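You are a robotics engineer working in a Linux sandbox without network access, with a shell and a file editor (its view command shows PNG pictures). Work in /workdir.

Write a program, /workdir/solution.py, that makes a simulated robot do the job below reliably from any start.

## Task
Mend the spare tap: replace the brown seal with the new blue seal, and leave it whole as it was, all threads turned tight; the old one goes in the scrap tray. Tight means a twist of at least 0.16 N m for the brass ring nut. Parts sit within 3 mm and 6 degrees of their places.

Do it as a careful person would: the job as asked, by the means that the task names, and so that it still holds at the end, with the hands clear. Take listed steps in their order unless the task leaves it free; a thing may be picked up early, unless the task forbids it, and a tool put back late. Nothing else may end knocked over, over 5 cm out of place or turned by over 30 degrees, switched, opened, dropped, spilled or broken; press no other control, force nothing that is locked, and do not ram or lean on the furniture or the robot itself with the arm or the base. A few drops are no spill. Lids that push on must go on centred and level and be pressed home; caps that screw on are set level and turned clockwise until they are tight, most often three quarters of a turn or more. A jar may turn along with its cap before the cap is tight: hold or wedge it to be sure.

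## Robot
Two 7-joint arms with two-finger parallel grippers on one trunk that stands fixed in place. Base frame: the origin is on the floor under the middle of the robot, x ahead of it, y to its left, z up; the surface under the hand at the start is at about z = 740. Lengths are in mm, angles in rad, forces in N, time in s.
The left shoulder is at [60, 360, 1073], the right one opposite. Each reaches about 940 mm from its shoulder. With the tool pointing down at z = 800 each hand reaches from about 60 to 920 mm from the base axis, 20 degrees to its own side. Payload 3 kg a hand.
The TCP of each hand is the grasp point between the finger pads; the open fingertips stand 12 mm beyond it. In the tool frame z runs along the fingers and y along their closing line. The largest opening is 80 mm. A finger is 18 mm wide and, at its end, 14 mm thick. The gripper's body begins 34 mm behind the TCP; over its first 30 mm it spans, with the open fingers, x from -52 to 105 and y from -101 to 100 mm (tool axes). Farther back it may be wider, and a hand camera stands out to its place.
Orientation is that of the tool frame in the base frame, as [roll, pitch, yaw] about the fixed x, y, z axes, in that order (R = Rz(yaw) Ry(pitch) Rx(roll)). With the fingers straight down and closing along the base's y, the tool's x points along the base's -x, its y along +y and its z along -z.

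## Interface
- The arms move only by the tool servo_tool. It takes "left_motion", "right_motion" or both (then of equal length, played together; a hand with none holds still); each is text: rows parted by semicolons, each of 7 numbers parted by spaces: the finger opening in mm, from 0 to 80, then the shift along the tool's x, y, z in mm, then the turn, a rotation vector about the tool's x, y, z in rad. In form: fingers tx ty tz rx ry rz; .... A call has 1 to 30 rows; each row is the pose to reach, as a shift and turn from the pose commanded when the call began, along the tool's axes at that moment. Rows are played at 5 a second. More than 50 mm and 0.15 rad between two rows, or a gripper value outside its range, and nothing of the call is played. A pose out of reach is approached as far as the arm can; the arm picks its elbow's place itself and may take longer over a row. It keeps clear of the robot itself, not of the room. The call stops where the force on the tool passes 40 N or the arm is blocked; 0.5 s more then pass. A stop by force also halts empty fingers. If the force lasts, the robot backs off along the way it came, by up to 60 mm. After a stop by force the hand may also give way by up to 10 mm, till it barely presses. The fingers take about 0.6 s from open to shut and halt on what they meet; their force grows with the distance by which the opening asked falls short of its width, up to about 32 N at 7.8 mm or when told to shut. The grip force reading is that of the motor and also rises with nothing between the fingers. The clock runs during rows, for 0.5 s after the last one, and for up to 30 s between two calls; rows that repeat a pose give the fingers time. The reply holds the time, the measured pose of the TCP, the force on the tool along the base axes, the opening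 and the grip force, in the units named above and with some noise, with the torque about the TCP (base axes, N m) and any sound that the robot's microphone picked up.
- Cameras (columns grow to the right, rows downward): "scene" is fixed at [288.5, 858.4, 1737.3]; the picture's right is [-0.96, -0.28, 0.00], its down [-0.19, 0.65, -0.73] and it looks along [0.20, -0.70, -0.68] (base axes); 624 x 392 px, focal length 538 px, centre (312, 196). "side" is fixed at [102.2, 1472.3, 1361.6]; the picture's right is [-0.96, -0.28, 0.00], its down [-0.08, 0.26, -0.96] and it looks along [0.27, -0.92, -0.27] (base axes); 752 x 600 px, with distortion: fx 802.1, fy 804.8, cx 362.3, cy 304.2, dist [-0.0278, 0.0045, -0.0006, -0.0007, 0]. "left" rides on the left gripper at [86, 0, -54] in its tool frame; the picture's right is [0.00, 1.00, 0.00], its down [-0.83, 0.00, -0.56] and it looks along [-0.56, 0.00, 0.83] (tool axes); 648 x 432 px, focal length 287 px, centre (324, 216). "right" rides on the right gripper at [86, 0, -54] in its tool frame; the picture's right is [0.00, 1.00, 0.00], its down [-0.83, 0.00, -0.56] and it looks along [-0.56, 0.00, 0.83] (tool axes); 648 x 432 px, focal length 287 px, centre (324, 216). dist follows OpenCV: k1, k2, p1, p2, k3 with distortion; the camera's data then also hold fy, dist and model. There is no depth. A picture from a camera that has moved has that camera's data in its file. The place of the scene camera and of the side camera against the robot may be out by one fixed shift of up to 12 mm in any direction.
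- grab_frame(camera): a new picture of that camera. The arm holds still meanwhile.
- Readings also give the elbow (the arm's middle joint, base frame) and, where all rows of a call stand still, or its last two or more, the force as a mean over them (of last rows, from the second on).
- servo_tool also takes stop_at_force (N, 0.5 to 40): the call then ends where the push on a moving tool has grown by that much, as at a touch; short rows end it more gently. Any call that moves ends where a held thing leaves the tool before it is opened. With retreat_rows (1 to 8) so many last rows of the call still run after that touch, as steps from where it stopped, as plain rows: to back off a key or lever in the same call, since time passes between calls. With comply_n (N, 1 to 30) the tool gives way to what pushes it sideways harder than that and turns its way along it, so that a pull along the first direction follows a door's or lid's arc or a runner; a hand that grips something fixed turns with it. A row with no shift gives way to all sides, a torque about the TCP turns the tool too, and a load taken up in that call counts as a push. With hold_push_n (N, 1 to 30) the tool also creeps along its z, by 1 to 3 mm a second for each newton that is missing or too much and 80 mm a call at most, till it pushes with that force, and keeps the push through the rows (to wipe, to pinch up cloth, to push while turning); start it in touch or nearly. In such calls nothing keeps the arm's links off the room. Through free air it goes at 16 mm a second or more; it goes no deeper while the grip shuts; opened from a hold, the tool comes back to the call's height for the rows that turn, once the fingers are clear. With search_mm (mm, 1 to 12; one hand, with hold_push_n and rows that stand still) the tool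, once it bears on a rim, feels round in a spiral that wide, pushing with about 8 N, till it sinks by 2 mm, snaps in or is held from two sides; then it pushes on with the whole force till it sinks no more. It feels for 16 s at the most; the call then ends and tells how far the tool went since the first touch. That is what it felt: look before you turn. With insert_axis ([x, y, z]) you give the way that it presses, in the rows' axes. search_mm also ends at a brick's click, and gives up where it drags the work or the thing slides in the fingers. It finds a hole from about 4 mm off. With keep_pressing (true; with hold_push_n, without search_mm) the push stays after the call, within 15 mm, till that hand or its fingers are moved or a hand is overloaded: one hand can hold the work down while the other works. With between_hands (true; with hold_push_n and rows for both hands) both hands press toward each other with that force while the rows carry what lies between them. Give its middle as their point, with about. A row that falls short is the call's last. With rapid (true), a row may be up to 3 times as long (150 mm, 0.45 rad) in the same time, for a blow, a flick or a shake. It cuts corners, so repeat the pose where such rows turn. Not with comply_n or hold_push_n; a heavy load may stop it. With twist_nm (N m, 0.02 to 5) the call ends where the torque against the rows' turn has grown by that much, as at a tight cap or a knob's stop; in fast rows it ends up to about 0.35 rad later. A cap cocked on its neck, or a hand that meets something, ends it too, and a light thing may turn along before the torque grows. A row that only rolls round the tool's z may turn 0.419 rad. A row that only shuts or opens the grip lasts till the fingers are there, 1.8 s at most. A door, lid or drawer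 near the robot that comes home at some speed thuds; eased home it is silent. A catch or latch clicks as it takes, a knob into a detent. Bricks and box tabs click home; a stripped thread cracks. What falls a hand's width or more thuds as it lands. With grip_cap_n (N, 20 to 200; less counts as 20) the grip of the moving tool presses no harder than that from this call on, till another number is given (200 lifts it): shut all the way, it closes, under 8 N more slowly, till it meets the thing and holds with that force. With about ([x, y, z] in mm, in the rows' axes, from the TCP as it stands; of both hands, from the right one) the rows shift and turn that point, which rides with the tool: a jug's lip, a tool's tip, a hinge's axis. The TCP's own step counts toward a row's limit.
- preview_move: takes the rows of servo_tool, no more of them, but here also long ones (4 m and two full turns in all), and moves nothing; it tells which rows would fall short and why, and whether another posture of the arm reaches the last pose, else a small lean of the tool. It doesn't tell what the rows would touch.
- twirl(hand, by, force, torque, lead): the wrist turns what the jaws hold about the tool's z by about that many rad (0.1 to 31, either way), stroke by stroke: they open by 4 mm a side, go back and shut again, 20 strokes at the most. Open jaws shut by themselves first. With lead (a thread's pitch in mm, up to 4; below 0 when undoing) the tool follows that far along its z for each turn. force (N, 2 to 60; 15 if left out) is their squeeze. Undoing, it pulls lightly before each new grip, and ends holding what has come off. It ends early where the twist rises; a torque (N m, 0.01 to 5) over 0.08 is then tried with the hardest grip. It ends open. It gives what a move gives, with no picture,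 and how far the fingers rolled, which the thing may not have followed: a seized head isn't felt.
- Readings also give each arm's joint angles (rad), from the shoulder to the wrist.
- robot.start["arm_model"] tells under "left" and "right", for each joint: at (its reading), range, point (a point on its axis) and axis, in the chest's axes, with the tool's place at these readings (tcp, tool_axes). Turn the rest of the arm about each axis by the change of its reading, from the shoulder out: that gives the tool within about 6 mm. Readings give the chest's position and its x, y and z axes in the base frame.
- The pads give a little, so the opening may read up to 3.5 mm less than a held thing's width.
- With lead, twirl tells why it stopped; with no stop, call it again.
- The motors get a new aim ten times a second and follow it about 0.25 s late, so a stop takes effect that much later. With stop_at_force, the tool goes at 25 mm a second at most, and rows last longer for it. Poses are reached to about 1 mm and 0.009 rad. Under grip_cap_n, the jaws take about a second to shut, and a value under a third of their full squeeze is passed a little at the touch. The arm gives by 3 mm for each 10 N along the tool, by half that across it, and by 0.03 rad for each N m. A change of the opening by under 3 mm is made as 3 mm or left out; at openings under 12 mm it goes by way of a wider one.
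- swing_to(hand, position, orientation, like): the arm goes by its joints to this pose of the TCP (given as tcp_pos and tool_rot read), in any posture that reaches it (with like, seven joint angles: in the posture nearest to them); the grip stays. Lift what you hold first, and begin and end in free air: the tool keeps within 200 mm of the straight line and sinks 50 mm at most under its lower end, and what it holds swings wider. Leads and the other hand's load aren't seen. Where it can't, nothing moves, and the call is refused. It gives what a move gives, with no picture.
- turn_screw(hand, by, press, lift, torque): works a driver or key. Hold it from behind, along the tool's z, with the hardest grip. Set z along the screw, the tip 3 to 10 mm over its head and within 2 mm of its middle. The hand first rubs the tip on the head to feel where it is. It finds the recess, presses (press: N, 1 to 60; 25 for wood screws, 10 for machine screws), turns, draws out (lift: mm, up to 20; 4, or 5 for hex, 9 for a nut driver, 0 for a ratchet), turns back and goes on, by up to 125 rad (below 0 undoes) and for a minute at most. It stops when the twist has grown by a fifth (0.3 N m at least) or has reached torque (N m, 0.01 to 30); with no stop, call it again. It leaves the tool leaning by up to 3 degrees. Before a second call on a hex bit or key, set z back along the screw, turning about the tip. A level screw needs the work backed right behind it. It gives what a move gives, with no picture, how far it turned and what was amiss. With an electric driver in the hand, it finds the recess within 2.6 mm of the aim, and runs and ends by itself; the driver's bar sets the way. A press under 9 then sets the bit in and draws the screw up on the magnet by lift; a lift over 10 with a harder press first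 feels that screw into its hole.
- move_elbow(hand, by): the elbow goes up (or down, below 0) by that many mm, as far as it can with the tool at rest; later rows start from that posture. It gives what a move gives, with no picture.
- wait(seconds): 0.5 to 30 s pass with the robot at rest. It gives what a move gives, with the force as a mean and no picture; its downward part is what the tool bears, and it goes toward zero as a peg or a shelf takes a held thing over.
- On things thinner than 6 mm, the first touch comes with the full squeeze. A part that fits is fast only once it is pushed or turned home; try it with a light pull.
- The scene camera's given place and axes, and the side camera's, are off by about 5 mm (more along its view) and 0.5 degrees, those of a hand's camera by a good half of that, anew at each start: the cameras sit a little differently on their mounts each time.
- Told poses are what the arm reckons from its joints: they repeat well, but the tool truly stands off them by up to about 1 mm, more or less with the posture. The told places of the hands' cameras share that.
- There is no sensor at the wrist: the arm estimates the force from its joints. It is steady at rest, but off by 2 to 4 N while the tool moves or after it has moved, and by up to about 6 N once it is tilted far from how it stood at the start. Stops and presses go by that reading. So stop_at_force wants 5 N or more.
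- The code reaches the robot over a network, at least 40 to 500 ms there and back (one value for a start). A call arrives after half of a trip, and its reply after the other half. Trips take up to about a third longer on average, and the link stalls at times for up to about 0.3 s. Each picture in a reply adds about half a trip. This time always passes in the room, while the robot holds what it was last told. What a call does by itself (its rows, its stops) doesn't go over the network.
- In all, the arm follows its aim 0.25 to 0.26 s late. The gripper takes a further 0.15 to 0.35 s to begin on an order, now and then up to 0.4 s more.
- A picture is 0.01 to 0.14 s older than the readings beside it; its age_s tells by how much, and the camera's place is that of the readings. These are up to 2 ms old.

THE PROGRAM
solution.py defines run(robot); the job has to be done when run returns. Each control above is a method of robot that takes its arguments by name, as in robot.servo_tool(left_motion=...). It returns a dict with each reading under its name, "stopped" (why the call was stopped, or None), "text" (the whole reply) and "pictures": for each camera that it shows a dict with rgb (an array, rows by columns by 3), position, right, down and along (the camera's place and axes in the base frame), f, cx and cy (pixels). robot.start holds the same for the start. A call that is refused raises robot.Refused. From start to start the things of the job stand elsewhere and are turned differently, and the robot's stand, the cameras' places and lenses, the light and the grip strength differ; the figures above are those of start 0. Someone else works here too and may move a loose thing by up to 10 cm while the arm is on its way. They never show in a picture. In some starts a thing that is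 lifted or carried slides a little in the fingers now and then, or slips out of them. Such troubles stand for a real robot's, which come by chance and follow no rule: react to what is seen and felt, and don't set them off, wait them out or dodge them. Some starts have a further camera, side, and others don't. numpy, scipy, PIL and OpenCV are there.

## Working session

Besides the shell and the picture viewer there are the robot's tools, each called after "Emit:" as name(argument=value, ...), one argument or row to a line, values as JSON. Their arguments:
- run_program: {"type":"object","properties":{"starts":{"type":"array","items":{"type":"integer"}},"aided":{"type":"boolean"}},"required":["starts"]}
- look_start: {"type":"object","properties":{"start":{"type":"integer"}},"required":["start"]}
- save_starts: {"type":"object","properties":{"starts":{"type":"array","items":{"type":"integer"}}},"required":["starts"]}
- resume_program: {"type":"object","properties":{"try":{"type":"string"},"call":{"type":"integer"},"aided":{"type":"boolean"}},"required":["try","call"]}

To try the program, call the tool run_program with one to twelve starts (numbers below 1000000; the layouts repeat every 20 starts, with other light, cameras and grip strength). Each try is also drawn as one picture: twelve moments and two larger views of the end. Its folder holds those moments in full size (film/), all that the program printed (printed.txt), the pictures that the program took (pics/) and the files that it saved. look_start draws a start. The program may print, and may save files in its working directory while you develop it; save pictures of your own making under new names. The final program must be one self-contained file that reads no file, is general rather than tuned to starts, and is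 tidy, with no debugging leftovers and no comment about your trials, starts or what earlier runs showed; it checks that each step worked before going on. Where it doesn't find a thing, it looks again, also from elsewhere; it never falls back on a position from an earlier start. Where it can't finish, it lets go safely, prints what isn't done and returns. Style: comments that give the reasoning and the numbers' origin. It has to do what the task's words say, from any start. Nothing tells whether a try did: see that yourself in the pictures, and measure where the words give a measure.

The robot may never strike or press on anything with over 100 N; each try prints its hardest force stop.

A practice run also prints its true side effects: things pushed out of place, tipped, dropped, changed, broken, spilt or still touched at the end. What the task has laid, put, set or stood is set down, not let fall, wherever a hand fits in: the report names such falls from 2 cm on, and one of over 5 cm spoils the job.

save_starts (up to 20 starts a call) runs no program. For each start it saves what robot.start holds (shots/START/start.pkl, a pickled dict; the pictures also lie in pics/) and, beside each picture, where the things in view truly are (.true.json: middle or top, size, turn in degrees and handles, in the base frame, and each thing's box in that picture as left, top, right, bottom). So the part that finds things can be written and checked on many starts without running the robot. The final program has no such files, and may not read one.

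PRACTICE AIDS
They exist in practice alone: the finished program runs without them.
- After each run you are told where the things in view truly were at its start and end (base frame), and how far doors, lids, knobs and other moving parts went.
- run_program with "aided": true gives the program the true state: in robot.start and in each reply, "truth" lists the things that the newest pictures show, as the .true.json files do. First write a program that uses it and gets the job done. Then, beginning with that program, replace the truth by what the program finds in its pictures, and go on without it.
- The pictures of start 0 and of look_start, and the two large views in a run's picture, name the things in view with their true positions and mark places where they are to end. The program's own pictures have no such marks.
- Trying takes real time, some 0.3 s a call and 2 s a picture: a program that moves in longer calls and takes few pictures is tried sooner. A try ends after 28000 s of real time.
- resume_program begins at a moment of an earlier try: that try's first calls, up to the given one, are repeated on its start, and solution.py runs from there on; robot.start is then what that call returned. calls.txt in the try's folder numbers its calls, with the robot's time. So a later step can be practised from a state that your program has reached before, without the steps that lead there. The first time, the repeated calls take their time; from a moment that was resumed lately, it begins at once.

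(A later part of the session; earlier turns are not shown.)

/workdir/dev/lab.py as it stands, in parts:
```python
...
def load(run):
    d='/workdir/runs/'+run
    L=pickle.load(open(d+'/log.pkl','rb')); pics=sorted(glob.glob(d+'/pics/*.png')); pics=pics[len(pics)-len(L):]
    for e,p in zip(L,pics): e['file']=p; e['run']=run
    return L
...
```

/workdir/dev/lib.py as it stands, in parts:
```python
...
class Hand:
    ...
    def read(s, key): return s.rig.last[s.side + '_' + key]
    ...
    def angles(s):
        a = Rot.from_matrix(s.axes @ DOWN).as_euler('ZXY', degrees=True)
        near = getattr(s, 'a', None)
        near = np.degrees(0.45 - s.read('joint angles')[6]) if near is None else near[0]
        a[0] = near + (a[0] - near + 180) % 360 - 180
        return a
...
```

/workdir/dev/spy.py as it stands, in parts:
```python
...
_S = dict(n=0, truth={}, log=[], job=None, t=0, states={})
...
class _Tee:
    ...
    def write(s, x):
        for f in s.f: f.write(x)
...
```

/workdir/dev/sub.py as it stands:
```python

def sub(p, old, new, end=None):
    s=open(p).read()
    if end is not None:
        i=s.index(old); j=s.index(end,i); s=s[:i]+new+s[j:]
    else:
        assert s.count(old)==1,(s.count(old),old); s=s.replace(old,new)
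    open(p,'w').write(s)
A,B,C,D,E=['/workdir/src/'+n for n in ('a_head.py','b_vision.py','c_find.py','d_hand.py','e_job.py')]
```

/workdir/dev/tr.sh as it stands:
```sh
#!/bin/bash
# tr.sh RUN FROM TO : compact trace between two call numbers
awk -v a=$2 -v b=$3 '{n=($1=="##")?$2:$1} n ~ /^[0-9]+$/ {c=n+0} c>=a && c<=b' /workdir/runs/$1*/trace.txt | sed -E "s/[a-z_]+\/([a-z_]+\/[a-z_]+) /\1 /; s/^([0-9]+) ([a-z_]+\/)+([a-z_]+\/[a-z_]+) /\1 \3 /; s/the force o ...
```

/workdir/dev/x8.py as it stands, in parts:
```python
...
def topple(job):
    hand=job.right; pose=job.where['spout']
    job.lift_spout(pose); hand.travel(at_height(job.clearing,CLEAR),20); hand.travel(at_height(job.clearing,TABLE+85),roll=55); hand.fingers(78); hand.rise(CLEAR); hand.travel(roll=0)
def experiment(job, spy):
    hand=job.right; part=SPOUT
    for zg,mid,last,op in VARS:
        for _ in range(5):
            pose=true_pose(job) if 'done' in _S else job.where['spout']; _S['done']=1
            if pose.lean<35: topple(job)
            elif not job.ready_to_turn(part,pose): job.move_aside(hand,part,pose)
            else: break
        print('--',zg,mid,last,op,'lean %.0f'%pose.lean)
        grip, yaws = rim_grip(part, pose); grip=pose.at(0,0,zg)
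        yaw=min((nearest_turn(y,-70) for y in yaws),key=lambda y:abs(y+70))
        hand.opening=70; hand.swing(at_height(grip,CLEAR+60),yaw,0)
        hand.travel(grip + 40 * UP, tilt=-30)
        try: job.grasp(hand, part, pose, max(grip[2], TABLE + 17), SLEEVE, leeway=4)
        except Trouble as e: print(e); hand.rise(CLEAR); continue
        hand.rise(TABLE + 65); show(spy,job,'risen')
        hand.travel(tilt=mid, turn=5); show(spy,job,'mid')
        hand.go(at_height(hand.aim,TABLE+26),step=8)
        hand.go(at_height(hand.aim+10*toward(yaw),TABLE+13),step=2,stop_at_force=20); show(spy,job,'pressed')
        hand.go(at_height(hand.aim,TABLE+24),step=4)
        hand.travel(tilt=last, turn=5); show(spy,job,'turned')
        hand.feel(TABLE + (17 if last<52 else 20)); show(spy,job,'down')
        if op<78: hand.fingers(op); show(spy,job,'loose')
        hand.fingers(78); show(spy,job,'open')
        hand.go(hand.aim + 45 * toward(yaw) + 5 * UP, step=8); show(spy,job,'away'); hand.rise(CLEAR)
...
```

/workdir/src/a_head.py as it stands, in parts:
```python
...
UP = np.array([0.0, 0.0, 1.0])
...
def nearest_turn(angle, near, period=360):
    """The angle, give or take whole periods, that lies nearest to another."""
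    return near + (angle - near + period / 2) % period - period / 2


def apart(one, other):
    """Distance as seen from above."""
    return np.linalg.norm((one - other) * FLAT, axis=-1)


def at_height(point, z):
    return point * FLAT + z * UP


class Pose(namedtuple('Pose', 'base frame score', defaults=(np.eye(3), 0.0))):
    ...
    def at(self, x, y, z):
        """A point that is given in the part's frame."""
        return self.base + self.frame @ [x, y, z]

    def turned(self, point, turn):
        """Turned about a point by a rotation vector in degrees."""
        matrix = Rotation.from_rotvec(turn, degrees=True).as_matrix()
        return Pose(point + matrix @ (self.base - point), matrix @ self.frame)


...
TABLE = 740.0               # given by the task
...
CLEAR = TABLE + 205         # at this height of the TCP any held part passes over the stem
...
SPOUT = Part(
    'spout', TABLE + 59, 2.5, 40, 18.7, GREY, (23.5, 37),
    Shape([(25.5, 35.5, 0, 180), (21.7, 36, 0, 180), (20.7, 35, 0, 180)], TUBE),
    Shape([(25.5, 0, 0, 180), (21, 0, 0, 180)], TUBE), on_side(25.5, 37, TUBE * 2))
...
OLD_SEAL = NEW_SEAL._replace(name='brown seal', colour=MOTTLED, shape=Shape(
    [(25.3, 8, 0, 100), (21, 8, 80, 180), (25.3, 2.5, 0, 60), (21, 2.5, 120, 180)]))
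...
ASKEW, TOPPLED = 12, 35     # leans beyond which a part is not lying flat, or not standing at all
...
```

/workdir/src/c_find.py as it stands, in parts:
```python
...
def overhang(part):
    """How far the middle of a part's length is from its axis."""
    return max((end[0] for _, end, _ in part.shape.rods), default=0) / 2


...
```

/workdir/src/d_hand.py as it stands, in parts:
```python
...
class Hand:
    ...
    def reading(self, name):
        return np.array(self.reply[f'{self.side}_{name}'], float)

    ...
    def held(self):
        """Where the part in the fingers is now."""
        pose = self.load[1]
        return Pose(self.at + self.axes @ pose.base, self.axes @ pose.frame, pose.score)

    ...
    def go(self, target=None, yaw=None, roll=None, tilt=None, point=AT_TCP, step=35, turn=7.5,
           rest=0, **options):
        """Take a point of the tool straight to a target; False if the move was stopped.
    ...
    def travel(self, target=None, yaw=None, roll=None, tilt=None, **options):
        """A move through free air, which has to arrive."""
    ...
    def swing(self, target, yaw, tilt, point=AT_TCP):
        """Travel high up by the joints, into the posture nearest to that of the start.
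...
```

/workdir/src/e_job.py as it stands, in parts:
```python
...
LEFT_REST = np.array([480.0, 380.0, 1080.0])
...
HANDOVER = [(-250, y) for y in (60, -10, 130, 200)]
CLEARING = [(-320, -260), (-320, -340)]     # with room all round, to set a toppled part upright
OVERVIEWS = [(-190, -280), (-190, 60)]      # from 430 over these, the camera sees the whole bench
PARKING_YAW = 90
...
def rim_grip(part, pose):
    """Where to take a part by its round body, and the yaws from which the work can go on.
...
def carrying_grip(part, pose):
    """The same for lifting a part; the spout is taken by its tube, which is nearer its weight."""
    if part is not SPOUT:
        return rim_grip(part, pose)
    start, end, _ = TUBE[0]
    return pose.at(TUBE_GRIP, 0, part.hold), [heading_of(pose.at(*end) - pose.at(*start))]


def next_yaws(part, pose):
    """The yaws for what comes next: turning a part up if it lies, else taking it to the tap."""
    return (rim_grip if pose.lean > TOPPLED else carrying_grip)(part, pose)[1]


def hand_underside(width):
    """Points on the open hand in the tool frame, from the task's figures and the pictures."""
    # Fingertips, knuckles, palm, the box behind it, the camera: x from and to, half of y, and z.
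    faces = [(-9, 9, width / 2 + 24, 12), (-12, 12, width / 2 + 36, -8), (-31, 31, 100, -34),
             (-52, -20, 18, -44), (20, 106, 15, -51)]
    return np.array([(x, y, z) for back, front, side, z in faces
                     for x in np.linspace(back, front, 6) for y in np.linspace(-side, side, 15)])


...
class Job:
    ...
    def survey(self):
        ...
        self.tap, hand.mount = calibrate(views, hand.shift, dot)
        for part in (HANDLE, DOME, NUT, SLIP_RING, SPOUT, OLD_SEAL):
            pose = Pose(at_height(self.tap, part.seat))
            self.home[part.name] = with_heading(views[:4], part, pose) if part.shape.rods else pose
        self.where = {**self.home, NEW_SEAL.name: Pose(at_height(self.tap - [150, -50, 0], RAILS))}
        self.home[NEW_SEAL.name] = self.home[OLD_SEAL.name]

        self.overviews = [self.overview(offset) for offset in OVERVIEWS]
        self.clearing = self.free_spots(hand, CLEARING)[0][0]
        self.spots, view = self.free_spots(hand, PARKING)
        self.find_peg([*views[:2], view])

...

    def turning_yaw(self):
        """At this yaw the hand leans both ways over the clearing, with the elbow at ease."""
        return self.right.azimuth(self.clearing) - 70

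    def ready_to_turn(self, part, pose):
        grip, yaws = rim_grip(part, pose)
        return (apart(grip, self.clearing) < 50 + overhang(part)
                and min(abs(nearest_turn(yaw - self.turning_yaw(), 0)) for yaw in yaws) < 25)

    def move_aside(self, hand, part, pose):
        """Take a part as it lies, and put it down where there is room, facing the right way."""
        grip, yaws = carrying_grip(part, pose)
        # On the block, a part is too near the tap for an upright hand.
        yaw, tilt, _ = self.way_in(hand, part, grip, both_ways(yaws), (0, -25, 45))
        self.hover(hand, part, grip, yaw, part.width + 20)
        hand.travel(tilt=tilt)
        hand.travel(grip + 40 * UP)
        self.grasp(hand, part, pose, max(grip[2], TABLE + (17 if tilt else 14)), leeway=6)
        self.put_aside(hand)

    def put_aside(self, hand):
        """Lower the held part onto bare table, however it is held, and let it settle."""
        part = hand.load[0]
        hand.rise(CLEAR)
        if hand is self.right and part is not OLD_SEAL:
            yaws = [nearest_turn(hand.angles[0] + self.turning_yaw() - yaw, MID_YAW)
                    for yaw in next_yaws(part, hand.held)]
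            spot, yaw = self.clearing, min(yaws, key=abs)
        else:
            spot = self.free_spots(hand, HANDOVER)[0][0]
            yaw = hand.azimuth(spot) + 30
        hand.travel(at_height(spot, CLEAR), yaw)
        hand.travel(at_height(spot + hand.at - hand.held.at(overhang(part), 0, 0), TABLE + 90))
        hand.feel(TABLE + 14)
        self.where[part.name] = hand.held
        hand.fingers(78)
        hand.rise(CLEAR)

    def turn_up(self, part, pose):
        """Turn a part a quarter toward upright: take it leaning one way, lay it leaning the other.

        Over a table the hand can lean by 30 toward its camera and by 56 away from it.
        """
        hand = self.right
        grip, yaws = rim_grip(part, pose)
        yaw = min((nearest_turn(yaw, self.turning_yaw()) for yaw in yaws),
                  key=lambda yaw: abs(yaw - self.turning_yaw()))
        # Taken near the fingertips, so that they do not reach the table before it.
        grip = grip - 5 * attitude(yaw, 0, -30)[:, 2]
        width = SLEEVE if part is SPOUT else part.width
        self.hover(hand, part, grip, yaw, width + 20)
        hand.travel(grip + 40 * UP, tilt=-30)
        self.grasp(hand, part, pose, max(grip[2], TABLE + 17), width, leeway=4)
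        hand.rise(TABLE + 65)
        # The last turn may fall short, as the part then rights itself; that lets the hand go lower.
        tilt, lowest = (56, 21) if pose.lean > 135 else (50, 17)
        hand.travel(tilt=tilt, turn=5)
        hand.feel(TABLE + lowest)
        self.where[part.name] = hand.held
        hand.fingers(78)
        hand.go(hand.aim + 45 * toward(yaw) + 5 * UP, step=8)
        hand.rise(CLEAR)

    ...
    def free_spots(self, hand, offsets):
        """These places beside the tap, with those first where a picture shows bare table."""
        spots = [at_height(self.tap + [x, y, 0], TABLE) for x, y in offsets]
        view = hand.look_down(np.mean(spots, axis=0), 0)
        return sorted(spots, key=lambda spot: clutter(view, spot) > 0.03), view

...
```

View /tmp/m.png

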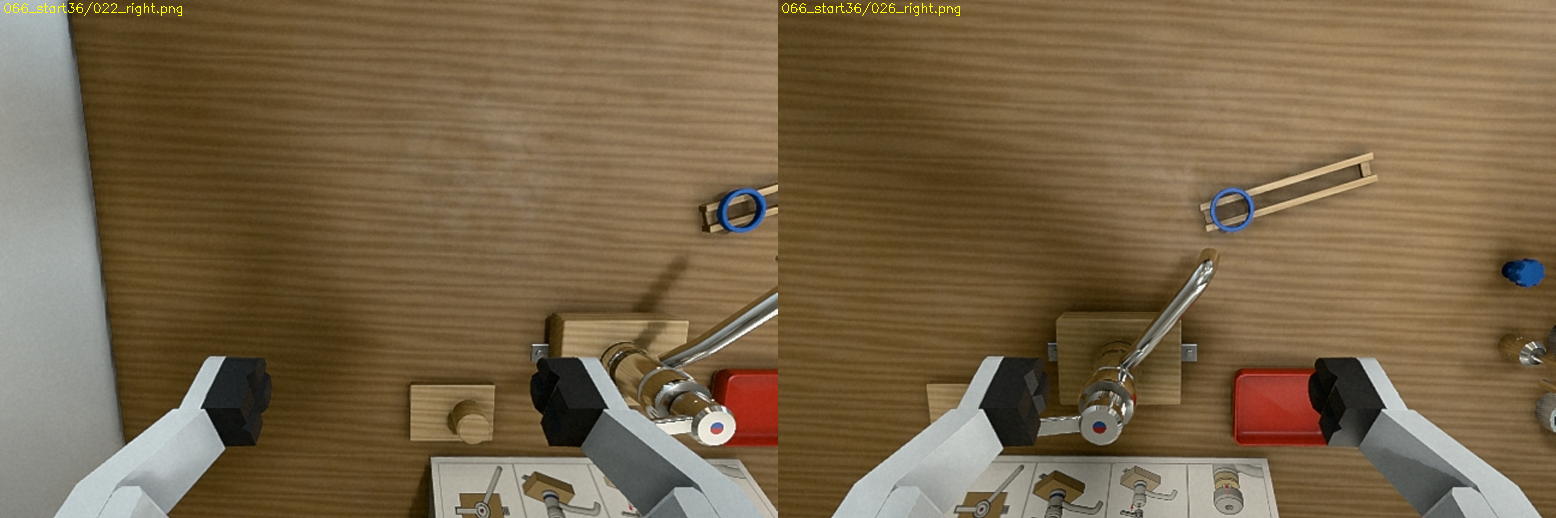

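```bash
cd /workdir && cp -r src src_v4 && python - <<'E'
exec(open('dev/sub.py').read())
sub(E,"CLEARING = [(-320, -260), (-320, -340)] ","CLEARING = [(-300, -260), (-300, -180)] ")
sub(E,"def next_yaws(part, pose):",'''def next_yaw(part, pose):
    """The yaw for a part's next grip in the clearing, and how far that is from the best one.

    To turn a part up, the hand has room and reach on a diagonal, with any lever or tube pointing
    toward the robot and so away from the parked parts.
    """
    if pose.lean < TOPPLED:
        yaws, wanted = carrying_grip(part, pose)[1], PARKING_YAW
    else:
        yaws = rim_grip(part, pose)[1]
        wanted = 45 if part.shape.rods and pose.frame[1, 0] > 0 else -45
    miss = min((nearest_turn(yaw - wanted, 0) for yaw in yaws), key=abs)
    return wanted + miss, abs(miss)


''',"def hand_underside")
sub(E,"    def turning_yaw(self):",'''    def ready_to_turn(self, part, pose):
        return apart(pose.base, self.clearing) < 45 and next_yaw(part, pose)[1] < 20

''',"    def move_aside")
sub(E,"        if hand is self.right and part is not OLD_SEAL:\n",'''        if hand is self.right and part is not OLD_SEAL:
            def misfit(yaw):
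                pose = hand.held.turned(hand.at, (yaw - hand.angles[0]) * UP)
                return next_yaw(part, pose)[1] + 0.03 * abs(yaw)

            spot, yaw = self.clearing, min(range(-110, 250, 5), key=misfit)
''',"        else:\n            spot = self.free_spots(hand, HANDOVER)")
sub(E,"hand.held.at(overhang(part), 0, 0), TABLE + 90","hand.held.base, TABLE + 90")
sub(E,"        grip, yaws = rim_grip(part, pose)\n        yaw = min((nearest_turn(yaw, self.turning_yaw())","        grip, yaw = rim_grip(part, pose)[0], next_yaw(part, pose)[0]\n","        # Taken near the fingertips")
s=open('dev/x8.py').read()
s=s.replace("yaw=min((nearest_turn(y,-70) for y in yaws),key=lambda y:abs(y+70))","yaw=next_yaw(part,pose)[0]")
s=s.replace("    hand=job.right; part=SPOUT\n","    hand=job.right; part=SPOUT; job.clearing=at_height(job.tap+[-300,-260,0],TABLE)\n")
s=s.replace("at_height(job.clearing,CLEAR),20); hand.travel(at_height(job.clearing,TABLE+85),roll=55)","at_height(job.clearing+[-20,30,0],CLEAR),110); hand.travel(at_height(job.clearing+[-20,30,0],TABLE+85),roll=55*_S.setdefault('sg',1)); _S['sg']*=-1")
open('dev/x8.py','w').write(s)
E
python dev/mk.py 066_start36 "put on the spout" dev/x8.py
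```

```text
call 204 put on the spout
```

Emit:
resume_program(
  try="066_start36",
  call=204,
  aided=true,
)

```text
start 36: the program ran to its end; ended at 466 s after 20 calls; force stops 0; side effects: none; picture: runs/074_start36/film.png
truly, at the start (base frame, mm): foot gasket middle [685.0, -150.0, 777.0], turned -90.0 degrees; foot flange middle [685.0, -150.0, 785.0], turned -90.0 degrees; blue seal middle [501.0, -16.0, 756.0], turned -73.0 degrees; swivel spout middle [621.0, -105.0, 839.0], turned 145.0 degrees; slip ring middle [685.0, -150.0, 840.0], turned -90.0 degrees; dome cover middle [685.0, -150.0, 856.0], turned -90.0 degrees; chrome handle middle [685.0, -187.0, 887.0], turned -90.0 degrees; brown seal middle [685.0, -150.0, 795.0], turned -90.0 degrees; scrap top [755.0, 60.0, 744.0], turned -90.0 degrees; swan neck spout middle [675.0, 329.0, 810.0], turned -90.0 degrees; clear housing middle [565.0, 430.0, 804.0], turned -90.0 degrees; clear housing middle [665.0, 430.0, 804.0], turned -90.0 degrees; blue knob middle [575.0, 340.0, 753.0], turned -90.0 degrees; ring rest middle [480.0, 51.0, 746.0], turned -73.0 degrees
truly, at the end (base frame, mm): foot gasket middle [685.0, -150.0, 777.0], turned -90.0 degrees; foot flange middle [685.0, -150.0, 785.0], turned -90.0 degrees; blue seal middle [685.0, -150.0, 795.0], turned 106.0 degrees; swivel spout middle [369.0, -362.0, 758.0], turned 78.0 degrees; slip ring middle [539.0, -244.0, 744.0], turned -138.0 degrees; valve cartridge middle [685.0, -150.0, 853.0], turned -90.0 degrees; brass ring nut middle [535.0, -320.0, 748.0], turned -105.0 degrees; dome cover middle [536.0, -394.0, 752.0], turned -146.0 degrees; chrome handle middle [535.0, -508.0, 758.0], turned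 -90.0 degrees; brown seal middle [756.0, 67.0, 748.0], turned -88.0 degrees; scrap top [755.0, 60.0, 744.0], turned -90.0 degrees; clear housing middle [565.0, 430.0, 804.0], turned -90.0 degrees; clear housing middle [665.0, 430.0, 804.0], turned -90.0 degrees; blue knob middle [575.0, 340.0, 753.0], turned -90.0 degrees; swan neck spout middle [675.0, 329.0, 810.0], turned -90.0 degrees; clear housing middle [765.0, 430.0, 804.0], turned -90.0 degrees
   true tilt 90
Traceback (most recent call last):
  File "solution.py", line 1768, in run
    else: _resume(spy)
          ~~~~~~~^^^^^
  File "solution.py", line 1775, in _resume
    if 'experiment' in globals(): return experiment(job, spy)
                                         ~~~~~~~~~~^^^^^^^^^^
  File "solution.py", line 1800, in experiment
    elif not job.ready_to_turn(part,pose): job.move_aside(hand,part,pose)
                                           ~~~~~~~~~~~~~~^^^^^^^^^^^^^^^^
  File "solution.py", line 1240, in move_aside
    hand.travel(grip + 40 * UP)
    ~~~~~~~~~~~^^^^^^^^^^^^^^^^
  File "solution.py", line 789, in travel
    raise Trouble(f'the {self.side} hand met something on its way')
<run_path>.Trouble: the right hand met something on its way
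t=466 calls=224
```

```bash
cd /workdir && dev/tr.sh 074 215 226 260 | head -12; python - <<'E'
import pickle
q=pickle.load(open('/workdir/runs/074_start36/q.pkl','rb'))
for e in q[-8:]: print(e[0],e[2],e[3],e[4])
E
```

```text
215 topple/travel r t446 [-320.2 -230.2 943.6] [110. -0.3 -2.1] F [0. 1.2 -1.8] gap 18.8 E-20,-211,1351 
216 topple/travel r t448 [-320. -229.7 825.4] [110.1 54.9 -1.8] F [0.6 0.7 -1. ] gap 18.8 E229,-197,1299 
217 topple/fingers r t450 [-319.4 -229.9 824.7] [110.1 54.8 -1.8] F [0.4 1.1 1.2] gap 77.8 E230,-196,1299 
218 topple/rise r t452 [-319.6 -230.2 944.8] [110.1 54.7 -1.8] F [1. 0.7 -1.8] gap 77.8 E162,-275,1370 
219 topple/travel r t455 [-319.7 -230. 944.8] [110. -0. -1.9] F [-1.6 1.3 -0.3] gap 77.8 E-44,-568,1303 
220 look_down/travel r t459 [-299.4 -260.5 989.7] [-0. 0.2 21.9] F [-1. 0.8 -1.1] gap 77.8 E28,-478,1376 
221 look_down/view PIC right
 true tilt 90
222 hover/travel r t463 [-318. -227.1 944.6] [98. -0.2 0. ] F [-0.3 0.1 1.2] gap 38.9 E-39,-581,1293 
223 move_aside/travel r t464 [-317.8 -227.4 944.7] [97.7 -0.2 0. ] F [-0.2 0.2 1.2] gap 38.9 E-38,-579,1293 
224 move_aside/travel r t466 [-318.6 -227.4 810.6] [97.7 0.2 -0.4] F [-1.5 0.2 1.2] gap 38.9 E142,-412,1384 r5 the arm was blocked (arm near the robot's body); the commanded pose 
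Traceback (most recent call last):
216 [-2.091, -0.63, 2.213, 2.372, 0.216, 1.349, -2.096] [229.9, -197.0, 1299.0] [365.0, -379.9, 825.4]
217 [-2.091, -0.632, 2.213, 2.372, 0.218, 1.346, -2.096] [230.1, -196.0, 1299.1] [365.6, -380.1, 824.7]
218 [-1.815, -0.267, 1.878, 2.381, -0.042, 1.595, -1.939] [162.0, -275.1, 1370.9] [365.4, -380.4, 944.8]
219 [-2.346, 0.901, 2.112, 2.906, -0.859, 1.028, -1.377] [-44.0, -568.0, 1303.0] [365.3, -380.2, 944.8]
220 [-2.379, 0.499, 2.272, 2.58, -0.37, 1.326, 0.201] [28.1, -478.1, 1376.2] [385.6, -410.7, 989.7]
222 [-2.293, 0.937, 2.084, 2.902, -0.93, 1.066, -1.098] [-39.1, -581.1, 1293.1] [367.0, -377.3, 944.6]
223 [-2.293, 0.937, 2.086, 2.902, -0.93, 1.066, -1.094] [-38.9, -579.9, 1293.1] [367.2, -377.6, 944.7]
224 [-1.489, 0.106, 1.255, 2.965, -0.581, 0.176, -1.367] [142.7, -412.9, 1384.1] [366.4, -377.6, 810.6]
```

```bash
cd /workdir && cat > dev/x9.py <<'E'
def experiment(job, spy):
    hand=job.right; hand.opening=70; job.left.travel(LEFT_REST,0,0,20)
    tap=np.array([t for t in spy.start['truth'] if 'dome' in t['name']][0]['centre'])
    for off in ([-20,-410],[10,-440]):
      for yaw in (90,120,140):
        p=at_height(tap+[*off,0],TABLE+40.); out=[]
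        try:
            hand.swing(at_height(p,CLEAR+60),yaw,0)
            E=lambda: out.append('E%d,%d,%d'%tuple(hand.reading('elbow'))+' q6 %.1f q7 %.1f'%tuple(hand.reading('joint angles')[5:]))
            E(); hand.travel(p+40*UP,tilt=-30); hand.travel(p); E(); 
            if yaw==120: spy.grab_frame(camera='scene')
            hand.travel(p,tilt=58,turn=5); E()
            if yaw==120: spy.grab_frame(camera='scene')
        except Trouble as e: out.append(str(e)+str(hand.angles)+hand.reply['stopped'] if hand.reply['stopped'] else str(e))
        print(off,yaw,*out,sep=' | ')
        hand.go(at_height(hand.aim,CLEAR),tilt=0,roll=0)
E
python dev/mk.py dev/x9.py
```

```text
(no output)
```

Emit:
run_program(
  starts=[8,0],
  aided=true,
)

```text
start 8: the program ran to its end; ended at 99 s after 40 calls; force stops 0; side effects: none; picture: runs/075_start8/film.png
truly, at the start (base frame, mm): foot gasket middle [735.0, -200.0, 777.0], turned -90.0 degrees; foot flange middle [735.0, -200.0, 785.0], turned -90.0 degrees; blue seal middle [600.0, 11.0, 756.0], turned -119.0 degrees; swivel spout middle [671.0, -155.0, 839.0], turned 145.0 degrees; slip ring middle [735.0, -200.0, 840.0], turned -90.0 degrees; dome cover middle [735.0, -200.0, 856.0], turned -90.0 degrees; chrome handle middle [735.0, -237.0, 887.0], turned -90.0 degrees; brown seal middle [735.0, -200.0, 795.0], turned -90.0 degrees; scrap top [805.0, 10.0, 744.0], turned -90.0 degrees
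truly, at the end (base frame, mm): foot gasket middle [735.0, -200.0, 777.0], turned -90.0 degrees; foot flange middle [735.0, -200.0, 785.0], turned -90.0 degrees; blue seal middle [600.0, 11.0, 756.0], turned -119.0 degrees; swivel spout middle [671.0, -155.0, 839.0], turned 145.0 degrees; slip ring middle [735.0, -200.0, 840.0], turned -90.0 degrees; dome cover middle [735.0, -200.0, 856.0], turned -90.0 degrees; chrome handle middle [735.0, -237.0, 887.0], turned -90.0 degrees; brown seal middle [735.0, -200.0, 795.0], turned -90.0 degrees; scrap top [805.0, 10.0, 744.0], turned -90.0 degrees; clear housing middle [615.0, 380.0, 804.0], turned -90.0 degrees; clear housing middle [715.0, 380.0, 804.0], turned -90.0 degrees; blue knob middle [625.0, 290.0, 753.0], turned -90.0 degrees; swan neck spout middle [725.0, 279.0, 810.0], turned -90.0 degrees; clear housing middle [815.0, 380.0, 804.0], turned -90.0 degrees
[-20, -410] | 90 | E236,-601,1202 q6 1.5 q7 -1.4 | E258,-620,1067 q6 1.3 q7 -1.7 | E333,-510,1168 q6 1.4 q7 -0.8
[-20, -410] | 120 | E241,-623,1138 q6 1.7 q7 -1.9 | E319,-556,1048 q6 1.7 q7 -2.3 | E272,-591,1165 q6 1.2 q7 -0.9
[-20, -410] | 140 | E235,-591,1223 q6 1.4 q7 -2.3 | E357,-492,1038 q6 1.8 q7 -2.7 | E259,-591,1191 q6 0.8 q7 -0.9
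[10, -440] | 90 | E269,-584,1184 q6 1.5 q7 -1.5 | E306,-574,1048 q6 1.4 q7 -1.9 | E346,-496,1149 q6 1.3 q7 -0.8
[10, -440] | 120 | E276,-596,1138 q6 1.7 q7 -2.0 | the right hand cannot reach its goal
[10, -440] | 140 | E274,-593,1149 q6 1.7 q7 -2.4 | the right hand cannot reach its goal
t=99 calls=40

start 0: the program ran to its end; ended at 52 s after 23 calls; force stops 0; side effects: none; picture: runs/075_start0/film.png
truly, at the start (base frame, mm): foot gasket middle [685.0, 0.0, 777.0], turned -90.0 degrees; foot flange middle [685.0, 0.0, 785.0], turned -90.0 degrees; blue seal middle [459.0, 18.0, 756.0], turned -104.0 degrees; swivel spout middle [621.0, 45.0, 839.0], turned 145.0 degrees; slip ring middle [685.0, 1.0, 840.0], turned -90.0 degrees; dome cover middle [685.0, 0.0, 856.0], turned -90.0 degrees; chrome handle middle [685.0, -37.0, 887.0], turned -90.0 degrees; brown seal middle [685.0, 0.0, 795.0], turned -90.0 degrees; scrap top [680.0, 161.0, 744.0], turned 17.0 degrees; ring rest middle [476.0, 86.0, 746.0], turned -104.0 degrees; scrap tray middle [680.0, 161.0, 751.0], turned 17.0 degrees; blue knob middle [575.0, 490.0, 753.0], turned -90.0 degrees; swan neck spout middle [675.0, 480.0, 810.0], turned -90.0 degrees; clear housing middle [565.0, 580.0, 804.0], turned -90.0 degrees
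truly, at the end (base frame, mm): foot gasket middle [685.0, 0.0, 777.0], turned -90.0 degrees; foot flange middle [685.0, 0.0, 785.0], turned -90.0 degrees; blue seal middle [459.0, 18.0, 756.0], turned -104.0 degrees; swivel spout middle [621.0, 45.0, 839.0], turned 145.0 degrees; slip ring middle [685.0, 1.0, 840.0], turned -90.0 degrees; dome cover middle [685.0, 0.0, 856.0], turned -90.0 degrees; chrome handle middle [685.0, -37.0, 887.0], turned -90.0 degrees; brown seal middle [685.0, 0.0, 795.0], turned -90.0 degrees; scrap top [680.0, 161.0, 744.0], turned 17.0 degrees; clear housing middle [565.0, 580.0, 804.0], turned -90.0 degrees; blue knob middle [575.0, 490.0, 753.0], turned -90.0 degrees; swan neck spout middle [675.0, 480.0, 810.0], turned -90.0 degrees; clear housing middle [665.0, 580.0, 804.0], turned -90.0 degrees; clear housing middle [765.0, 580.0, 804.0], turned -90.0 degrees; ring rest middle [476.0, 86.0, 746.0], turned -104.0 degrees; scrap tray middle [680.0, 161.0, 751.0], turned 17.0 degrees
[-20, -410] | 90 | E212,-530,1307 q6 1.2 q7 -1.2 | the right hand met something on its way[90.1 -0.  -1.8]stopped in row 2 (right hand): the arm was blocked (forearm on something outside); the commanded pose is now the measured one
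[-20, -410] | 120 | the right hand met something on its way[ 70.2 -20.2  12.5]stopped in row 3 (right hand): the arm was blocked (forearm on something outside); the commanded pose is now the measured one
[-20, -410] | 140 | the right hand met something on its way[133.3  14.3  -0.9]stopped in row 2 (right hand): the arm was blocked (forearm on something outside); the commanded pose is now the measured one
[10, -440] | 90 | the right hand met something on its way[129.4  11.   -0.5]stopped in row 2 (right hand): the arm was blocked (forearm on something outside); the commanded pose is now the measured one
[10, -440] | 120 | the right hand met something on its way[118.5   0.8   2.1]stopped in row 6 (right hand): the arm was blocked; the commanded pose is now the measured one
[10, -440] | 140 | the right hand met something on its way[128.4   0.9   1. ]stopped in row 3 (right hand): the arm was blocked; the commanded pose is now the measured one
t=52 calls=23
```

```bash
cd /workdir && dev/tr.sh 075_start0 1 8 260; python - <<'E'
import pickle,glob,numpy as np
for d in sorted(glob.glob('/workdir/runs/06[56]_*')):
    try: q=pickle.load(open(d+'/q.pkl','rb')); st=pickle.load(open(d+'/states.pkl','rb'))
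    except Exception as e: continue
    tap=[s[1]['tap'] for s in st.values() if s[1]['tap']]
    if not tap: continue
    r=[e for e in q if e[1]=='right']; e=min(r,key=lambda e:e[3][1])
    print(d[-12:],np.round(tap[-1][:2]),'min elbow y',e[3],'call',e[0],'room to wall',round(e[3][1]-(tap[-1][1]-647)))
E
```

```text
1 <lambda>/experiment/travel l t2 [479.9 380.4 1079.9] [-0.2 -0.3 19.9] F [0.6 -0.6 -0.6] gap 80.0 E86,365,1398 
2 <lambda>/experiment/swing r t5 [665.3 -410. 1005.1] [90. 0.1 0.1] F [-0.9 1.4 0.3] gap 80.0 E213,-529,1305 {'position': [665.0, -410.0, 1005.0], 'orientation': [3.1415926535897927, 0.0, -1.570796326794897], 'like': [0.199, 0.002, 0.077, 2.021, 0.0, 1.117, 0.
3 <lambda>/swing/travel r t7 [664.4 -410.1 1005.3] [89.9 0.1 0.2] F [-0.5 1.5 0.5] gap 70.0 E212,-530,1307 
4 <lambda>/experiment/travel r t9 [664.5 -409.4 992.1] [90.1 -0. -1.8] F [0.2 1.7 0.1] gap 70.0 E214,-526,1309 r2 the arm was blocked (forearm on something outside); the commanded p ['the right forearm leant on something, up to 33 N']
[-20, -410] | 90 | E212,-530,1307 q6 1.2 q7 -1.2 | the right hand met something on its way[90.1 -0. -1.8]stopped in row 2 (right hand): the arm was blocked (forearm on something outside); the commanded pose is now the measured one
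5 <lambda>/experiment r t10 [664.6 -409. 945.4] [90. 0.1 -0.1] F [0.7 -0.4 -0.3] gap 70.0 E227,-528,1297 
6 <lambda>/swing/rise r t12 [664.5 -409.4 1005. ] [90. 0.1 -0. ] F [1. 1.2 -0.5] gap 70.0 E210,-518,1315 
7 <lambda>/experiment/swing r t17 [610. -473.3 1172.6] [63.6 -22.9 13.8] F [-0.8 2.2 1.5] gap 70.0 E101,-524,1352 {'position': [665.0, -410.0, 1005.0], 'orientation': [3.141592653589793, 0.0, -1.047197551196598], 'like': [0.199, 0.002, 0.077, 2.021, 0.0, 1.117
8 <lambda>/swing/travel r t19 [616.4 -466.9 1153. ] [70.2 -20.2 12.5] F [-1.7 0.9 -0.1] gap 70.0 E106,-535,1344 r3 the arm was blocked (forearm on something outside); the commanded p ['the right forearm leant on something, up to 24 N']
[-20, -410] | 120 | the right hand met something on its way[70.2 -20.2 12.5]stopped in row 3 (right hand): the arm was blocked (forearm on something outside); the commanded pose is now the measured one
s/065_start2 [ 684. -200.] min elbow y [189.0, -497.1, 1339.9] call 58 room to wall 350
s/065_start3 [686.   0.] min elbow y [5.0, -540.0, 1340.0] call 66 room to wall 107
s/065_start4 [685. -99.] min elbow y [287.0, -438.0, 1293.8] call 127 room to wall 308
s/065_start5 [ 685. -100.] min elbow y [-18.0, -633.1, 1235.0] call 290 room to wall 114
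/066_start31 [ 736. -201.] min elbow y [331.1, -476.0, 1215.0] call 207 room to wall 372
/066_start32 [ 686. -100.] min elbow y [330.8, -452.3, 1231.0] call 296 room to wall 295
/066_start33 [685. -99.] min elbow y [322.0, -444.0, 1249.0] call 207 room to wall 302
/066_start34 [ 685. -100.] min elbow y [331.1, -452.1, 1231.1] call 209 room to wall 294
/066_start35 [ 685. -100.] min elbow y [-22.1, -644.1, 1211.0] call 504 room to wall 103
/066_start36 [ 685. -150.] min elbow y [321.9, -472.2, 1233.0] call 210 room to wall 325
/066_start37 [ 685. -100.] min elbow y [323.1, -456.1, 1241.9] call 207 room to wall 291
/066_start38 [ 736. -100.] min elbow y [337.9, -444.1, 1222.0] call 209 room to wall 303
```

View /workdir/runs/075_start0/film.png

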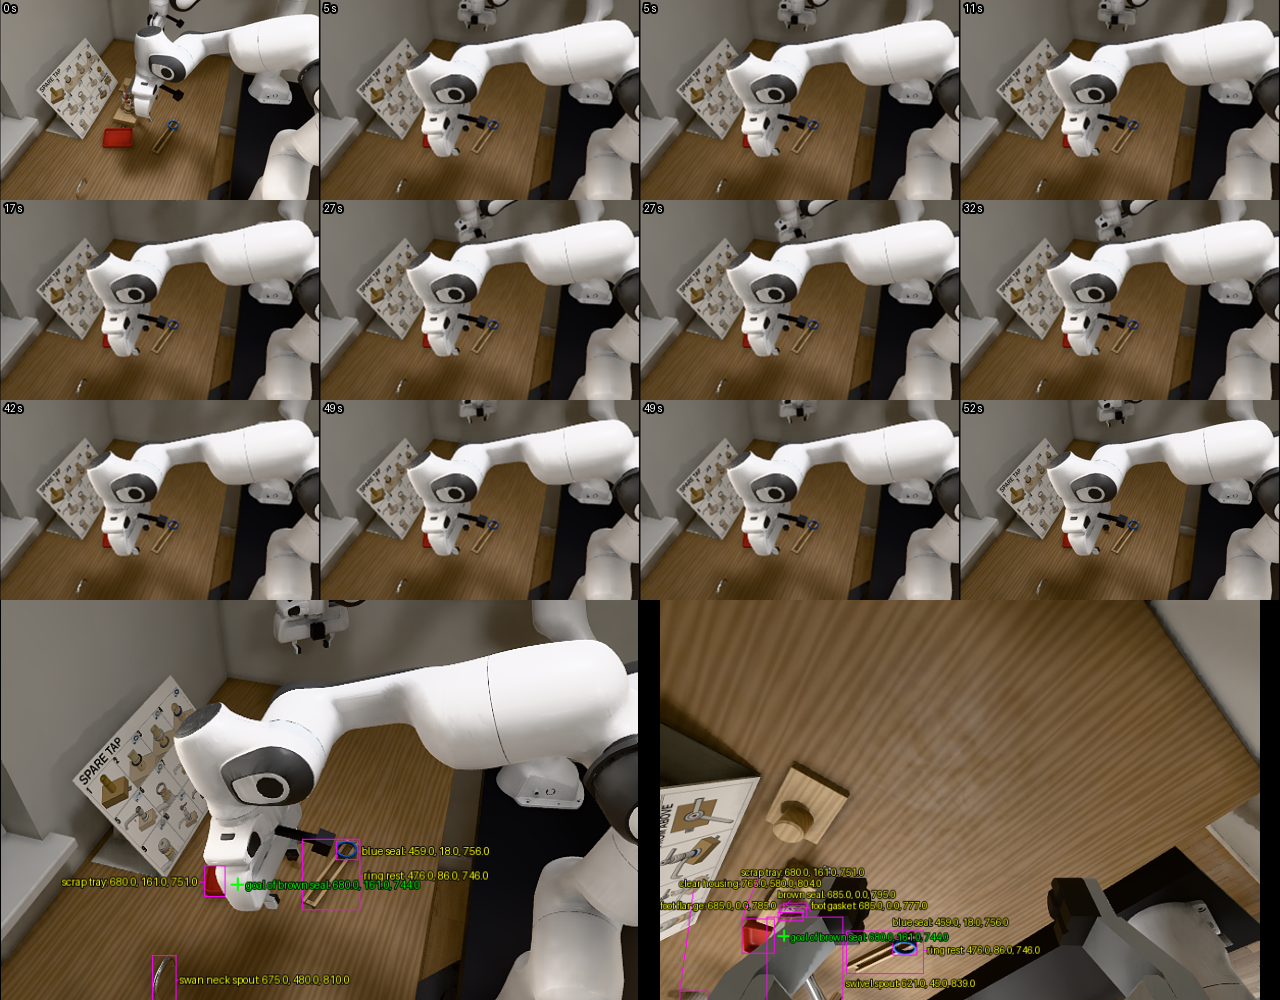

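```bash
cd /workdir && grep -l "leant" runs/*/trace.txt | head -20; grep -h "leant" runs/0[56]*/trace.txt | cut -c1-230 | head; dev/tr.sh 065_start3 60 68 200; python - <<'E'
import pickle,glob,numpy as np
for d in sorted(glob.glob('/workdir/runs/06[56]_*')):
    try: q=pickle.load(open(d+'/q.pkl','rb')); st=pickle.load(open(d+'/states.pkl','rb'))
    except Exception as e: continue
    tap=[s[1]['tap'] for s in st.values() if s[1]['tap']]
    if not tap: continue
    r=[e for e in q if e[1]=='right' and e[0]<120 and np.hypot(e[4][0]-tap[-1][0]+150,e[4][1]-tap[-1][1]+320)<20]; 
    if r: e=min(r,key=lambda e:e[3][1]); print(d[-12:],np.round(tap[-1][:2]),'min elbow y at handle spot',e[3],'call',e[0],'room to wall',round(e[3][1]-(tap[-1][1]-647)))
E
```

```text
runs/048_start1/trace.txt
runs/065_start3/trace.txt
runs/075_start0/trace.txt
66 take_off/fetch/move_aside/put_aside/rise r t178 [-352.2 -287.2  915.7] [128.6  -0.2   0.5] F [-0.4 -0.3 -0.2] Tz 0.03 gap 78.5 E5,-540,1340  r7 the arm was blocked (forearm on something outside); the commanded p ['the right for
67 take_off/fetch/_lo/locate/look_on_bench/sightings/overview/rise r t180 [-352.2 -287.4  919.6] [128.8  -0.1   0.7] F [0.9 0.1 0.6] Tz 0.12 gap 78.5 E-1,-529,1345  r2 the arm was blocked (forearm on something outside); the comman
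60 put_aside/rise r t165 [-121.5 -113.9 944.7] [-19.2 -0. -0.2] F [-0.2 0.2 -1.4] gap 37.0 E188,-295,1365 
61 put_aside/travel r t170 [-320.1 -260. 944.3] [128.2 -0.2 0.2] F [1. 0.2 -0.1] gap 37.0 E-4,-418,1388 
62 put_aside/travel r t172 [-352.4 -287.2 829.9] [128.1 -0.3 0.2] F [-0.1 0.1 -0.3] gap 37.0 E113,-421,1389 
63 put_aside/feel r t173 [-351.9 -287.4 816.7] [128. -0.2 0.2] F [-0.3 0.5 -1.7] gap 37.0 E132,-393,1388 {f6} 
64 put_aside/feel r t174 [-352. -287.4 816.7] [128. -0.2 0.2] F [-0.2 0.6 -1.7] gap 37.0 E132,-393,1388 {f6} 
65 put_aside/fingers r t176 [-352. -287.4 816.5] [128.5 -0.2 0.2] F [-0.1 0.5 -0.8] gap 78.5 E132,-393,1388 
66 put_aside/rise r t178 [-352.2 -287.2 915.7] [128.6 -0.2 0.5] F [-0.4 -0.3 -0.2] gap 78.5 E5,-540,1340 r7 the arm was blocked (forearm on something outside); the commanded p ['the right forearm lean
67 overview/rise r t180 [-352.2 -287.4 919.6] [128.8 -0.1 0.7] F [0.9 0.1 0.6] gap 78.5 E-1,-529,1345 r2 the arm was blocked (forearm on something outside); the commanded p ['the right forearm leant o
68 overview/travel r t185 [-167.9 28.4 1083.7] [-0.4 -0.1 26.1] F [-1.1 -2.6 0.1] gap 78.5 E197,-206,1325 
s/065_start2 [ 684. -200.] min elbow y at handle spot [167.9, -407.1, 1378.0] call 39 room to wall 440
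s/065_start4 [685. -99.] min elbow y at handle spot [270.0, -421.0, 1316.4] call 40 room to wall 325
s/065_start5 [ 685. -100.] min elbow y at handle spot [259.1, -468.9, 1307.0] call 108 room to wall 278
/066_start31 [ 736. -201.] min elbow y at handle spot [285.9, -449.9, 1291.0] call 42 room to wall 398
/066_start32 [ 686. -100.] min elbow y at handle spot [272.1, -408.9, 1317.0] call 42 room to wall 339
/066_start33 [685. -99.] min elbow y at handle spot [270.9, -409.0, 1317.3] call 42 room to wall 337
/066_start34 [ 685. -100.] min elbow y at handle spot [271.0, -408.0, 1317.0] call 42 room to wall 339
/066_start35 [ 685. -100.] min elbow y at handle spot [275.1, -388.9, 1317.0] call 63 room to wall 358
/066_start36 [ 685. -150.] min elbow y at handle spot [269.9, -427.0, 1313.8] call 42 room to wall 370
/066_start37 [ 685. -100.] min elbow y at handle spot [271.1, -408.0, 1316.8] call 42 room to wall 339
/066_start38 [ 736. -100.] min elbow y at handle spot [290.1, -415.2, 1298.1] call 42 room to wall 332
```

```bash
cd /workdir && python - <<'E'
exec(open('dev/sub.py').read())
sub(E,"CLEARING = [","""CLEARING = [(-300, y) for y in range(-160, 140, 40)]    # to set a toppled part upright
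ELBOW_ROOM = 390            # nearer to the shoulder, the arm folds too far to lean the hand over
""","OVERVIEWS")
sub(E,"        self.clearing = self.free_spots(hand, CLEARING)[0][0]\n","""        self.clearing = next(spot for spot in self.free_spots(hand, CLEARING)[0]
                             if apart(spot, hand.shoulder) > ELBOW_ROOM)
""")
sub(E,"    To turn a part up, the hand has room","""    To turn a part up, the hand has room and reach on a diagonal. The spout's tube has to point
    toward the robot, away from the parked parts, and that takes one diagonal or the other.
""",'    """\n    if pose.lean < TOPPLED:\n        yaws, wanted')
sub(E,"wanted = 45 if part.shape.rods and","wanted = 45 if part is SPOUT and")
s=open('dev/x8.py').read()
s=s.replace("job.tap+[-300,-260,0]","job.tap+[-300,40,0]").replace("job.clearing+[-20,30,0]","job.clearing+[0,-30,0]").replace(",CLEAR),110)",",CLEAR),90)")
open('dev/x8.py','w').write(s)
E
python dev/mk.py 066_start36 "put on the spout" dev/x8.py
```

```text
call 204 put on the spout
```

Emit:
resume_program(
  try="066_start36",
  call=204,
  aided=true,
)

```text
start 36: the program ran to its end; ended at 611 s after 100 calls; force stops 0; side effects: none; picture: runs/076_start36/film.png
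truly, at the start (base frame, mm): foot gasket middle [685.0, -150.0, 777.0], turned -90.0 degrees; foot flange middle [685.0, -150.0, 785.0], turned -90.0 degrees; blue seal middle [501.0, -16.0, 756.0], turned -73.0 degrees; swivel spout middle [621.0, -105.0, 839.0], turned 145.0 degrees; slip ring middle [685.0, -150.0, 840.0], turned -90.0 degrees; dome cover middle [685.0, -150.0, 856.0], turned -90.0 degrees; chrome handle middle [685.0, -187.0, 887.0], turned -90.0 degrees; brown seal middle [685.0, -150.0, 795.0], turned -90.0 degrees; scrap top [755.0, 60.0, 744.0], turned -90.0 degrees; swan neck spout middle [675.0, 329.0, 810.0], turned -90.0 degrees; clear housing middle [565.0, 430.0, 804.0], turned -90.0 degrees; clear housing middle [665.0, 430.0, 804.0], turned -90.0 degrees; blue knob middle [575.0, 340.0, 753.0], turned -90.0 degrees; ring rest middle [480.0, 51.0, 746.0], turned -73.0 degrees
truly, at the end (base frame, mm): foot gasket middle [685.0, -150.0, 777.0], turned -90.0 degrees; foot flange middle [685.0, -150.0, 785.0], turned -90.0 degrees; blue seal middle [685.0, -150.0, 795.0], turned 106.0 degrees; swivel spout middle [284.0, -71.0, 755.0], turned 120.0 degrees; slip ring middle [539.0, -244.0, 744.0], turned -138.0 degrees; valve cartridge middle [685.0, -150.0, 853.0], turned -90.0 degrees; brass ring nut middle [535.0, -320.0, 748.0], turned -105.0 degrees; dome cover middle [536.0, -394.0, 752.0], turned -146.0 degrees; chrome handle middle [535.0, -508.0, 758.0], turned -90.0 degrees; brown seal middle [756.0, 67.0, 748.0], turned -88.0 degrees; scrap top [755.0, 60.0, 744.0], turned -90.0 degrees; clear housing middle [565.0, 430.0, 804.0], turned -90.0 degrees; ring rest middle [484.0, 52.0, 746.0], turned -72.0 degrees;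 clear housing middle [665.0, 430.0, 804.0], turned -90.0 degrees; blue knob middle [575.0, 340.0, 753.0], turned -90.0 degrees; swan neck spout middle [675.0, 329.0, 810.0], turned -90.0 degrees
   true tilt 90
   true tilt 90
-- 4 25 55 78 lean 90
245 risen [-305.   34.  805.] gap 49.8 spout [-378.   70.  774.] 110 127.0
247 mid [-304.   33.  806.] gap 49.8 spout [-386.   62.  813.] 55 138.0
250 pressed [-295.   42.  758.] gap 50.0 spout [-373.   74.  780.] 35 140.0
253 turned [-297.   41.  764.] gap 49.8 spout [-363.   84.  801.] 5 142.0
255 down [-297.   41.  760.] gap 49.8 spout [-363.   83.  797.] 5 142.0
257 open [-297.   41.  760.] gap 77.8 spout [-389.   78.  756.] 90 132.0
259 away [-263.   70.  765.] gap 77.8 spout [-389.   78.  756.] 90 132.0
   true tilt 90
-- 4 25 55 54 lean 90
the fingers met something on their way to the spout
   true tilt 90
-- 4 15 50 78 lean 90
280 risen [-310.   46.  805.] gap 49.8 spout [-384.   81.  778.] 104 129.0
282 mid [-309.   46.  805.] gap 49.8 spout [-391.   75.  809.] 59 138.0
285 pressed [-305.   50.  764.] gap 49.8 spout [-386.   79.  774.] 51 139.0
288 turned [-305.   50.  767.] gap 49.8 spout [-376.   88.  799.] 16 142.0
290 down [-304.   50.  757.] gap 49.8 spout [-376.   88.  789.] 16 142.0
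292 open [-304.   50.  757.] gap 77.8 spout [-401.   79.  755.] 90 121.0
294 away [-271.   80.  762.] gap 77.8 spout [-401.   79.  755.] 90 121.0
   true tilt 90
-- 4 15 55 54 lean 90
the fingers met something on their way to the spout
t=611 calls=304
```

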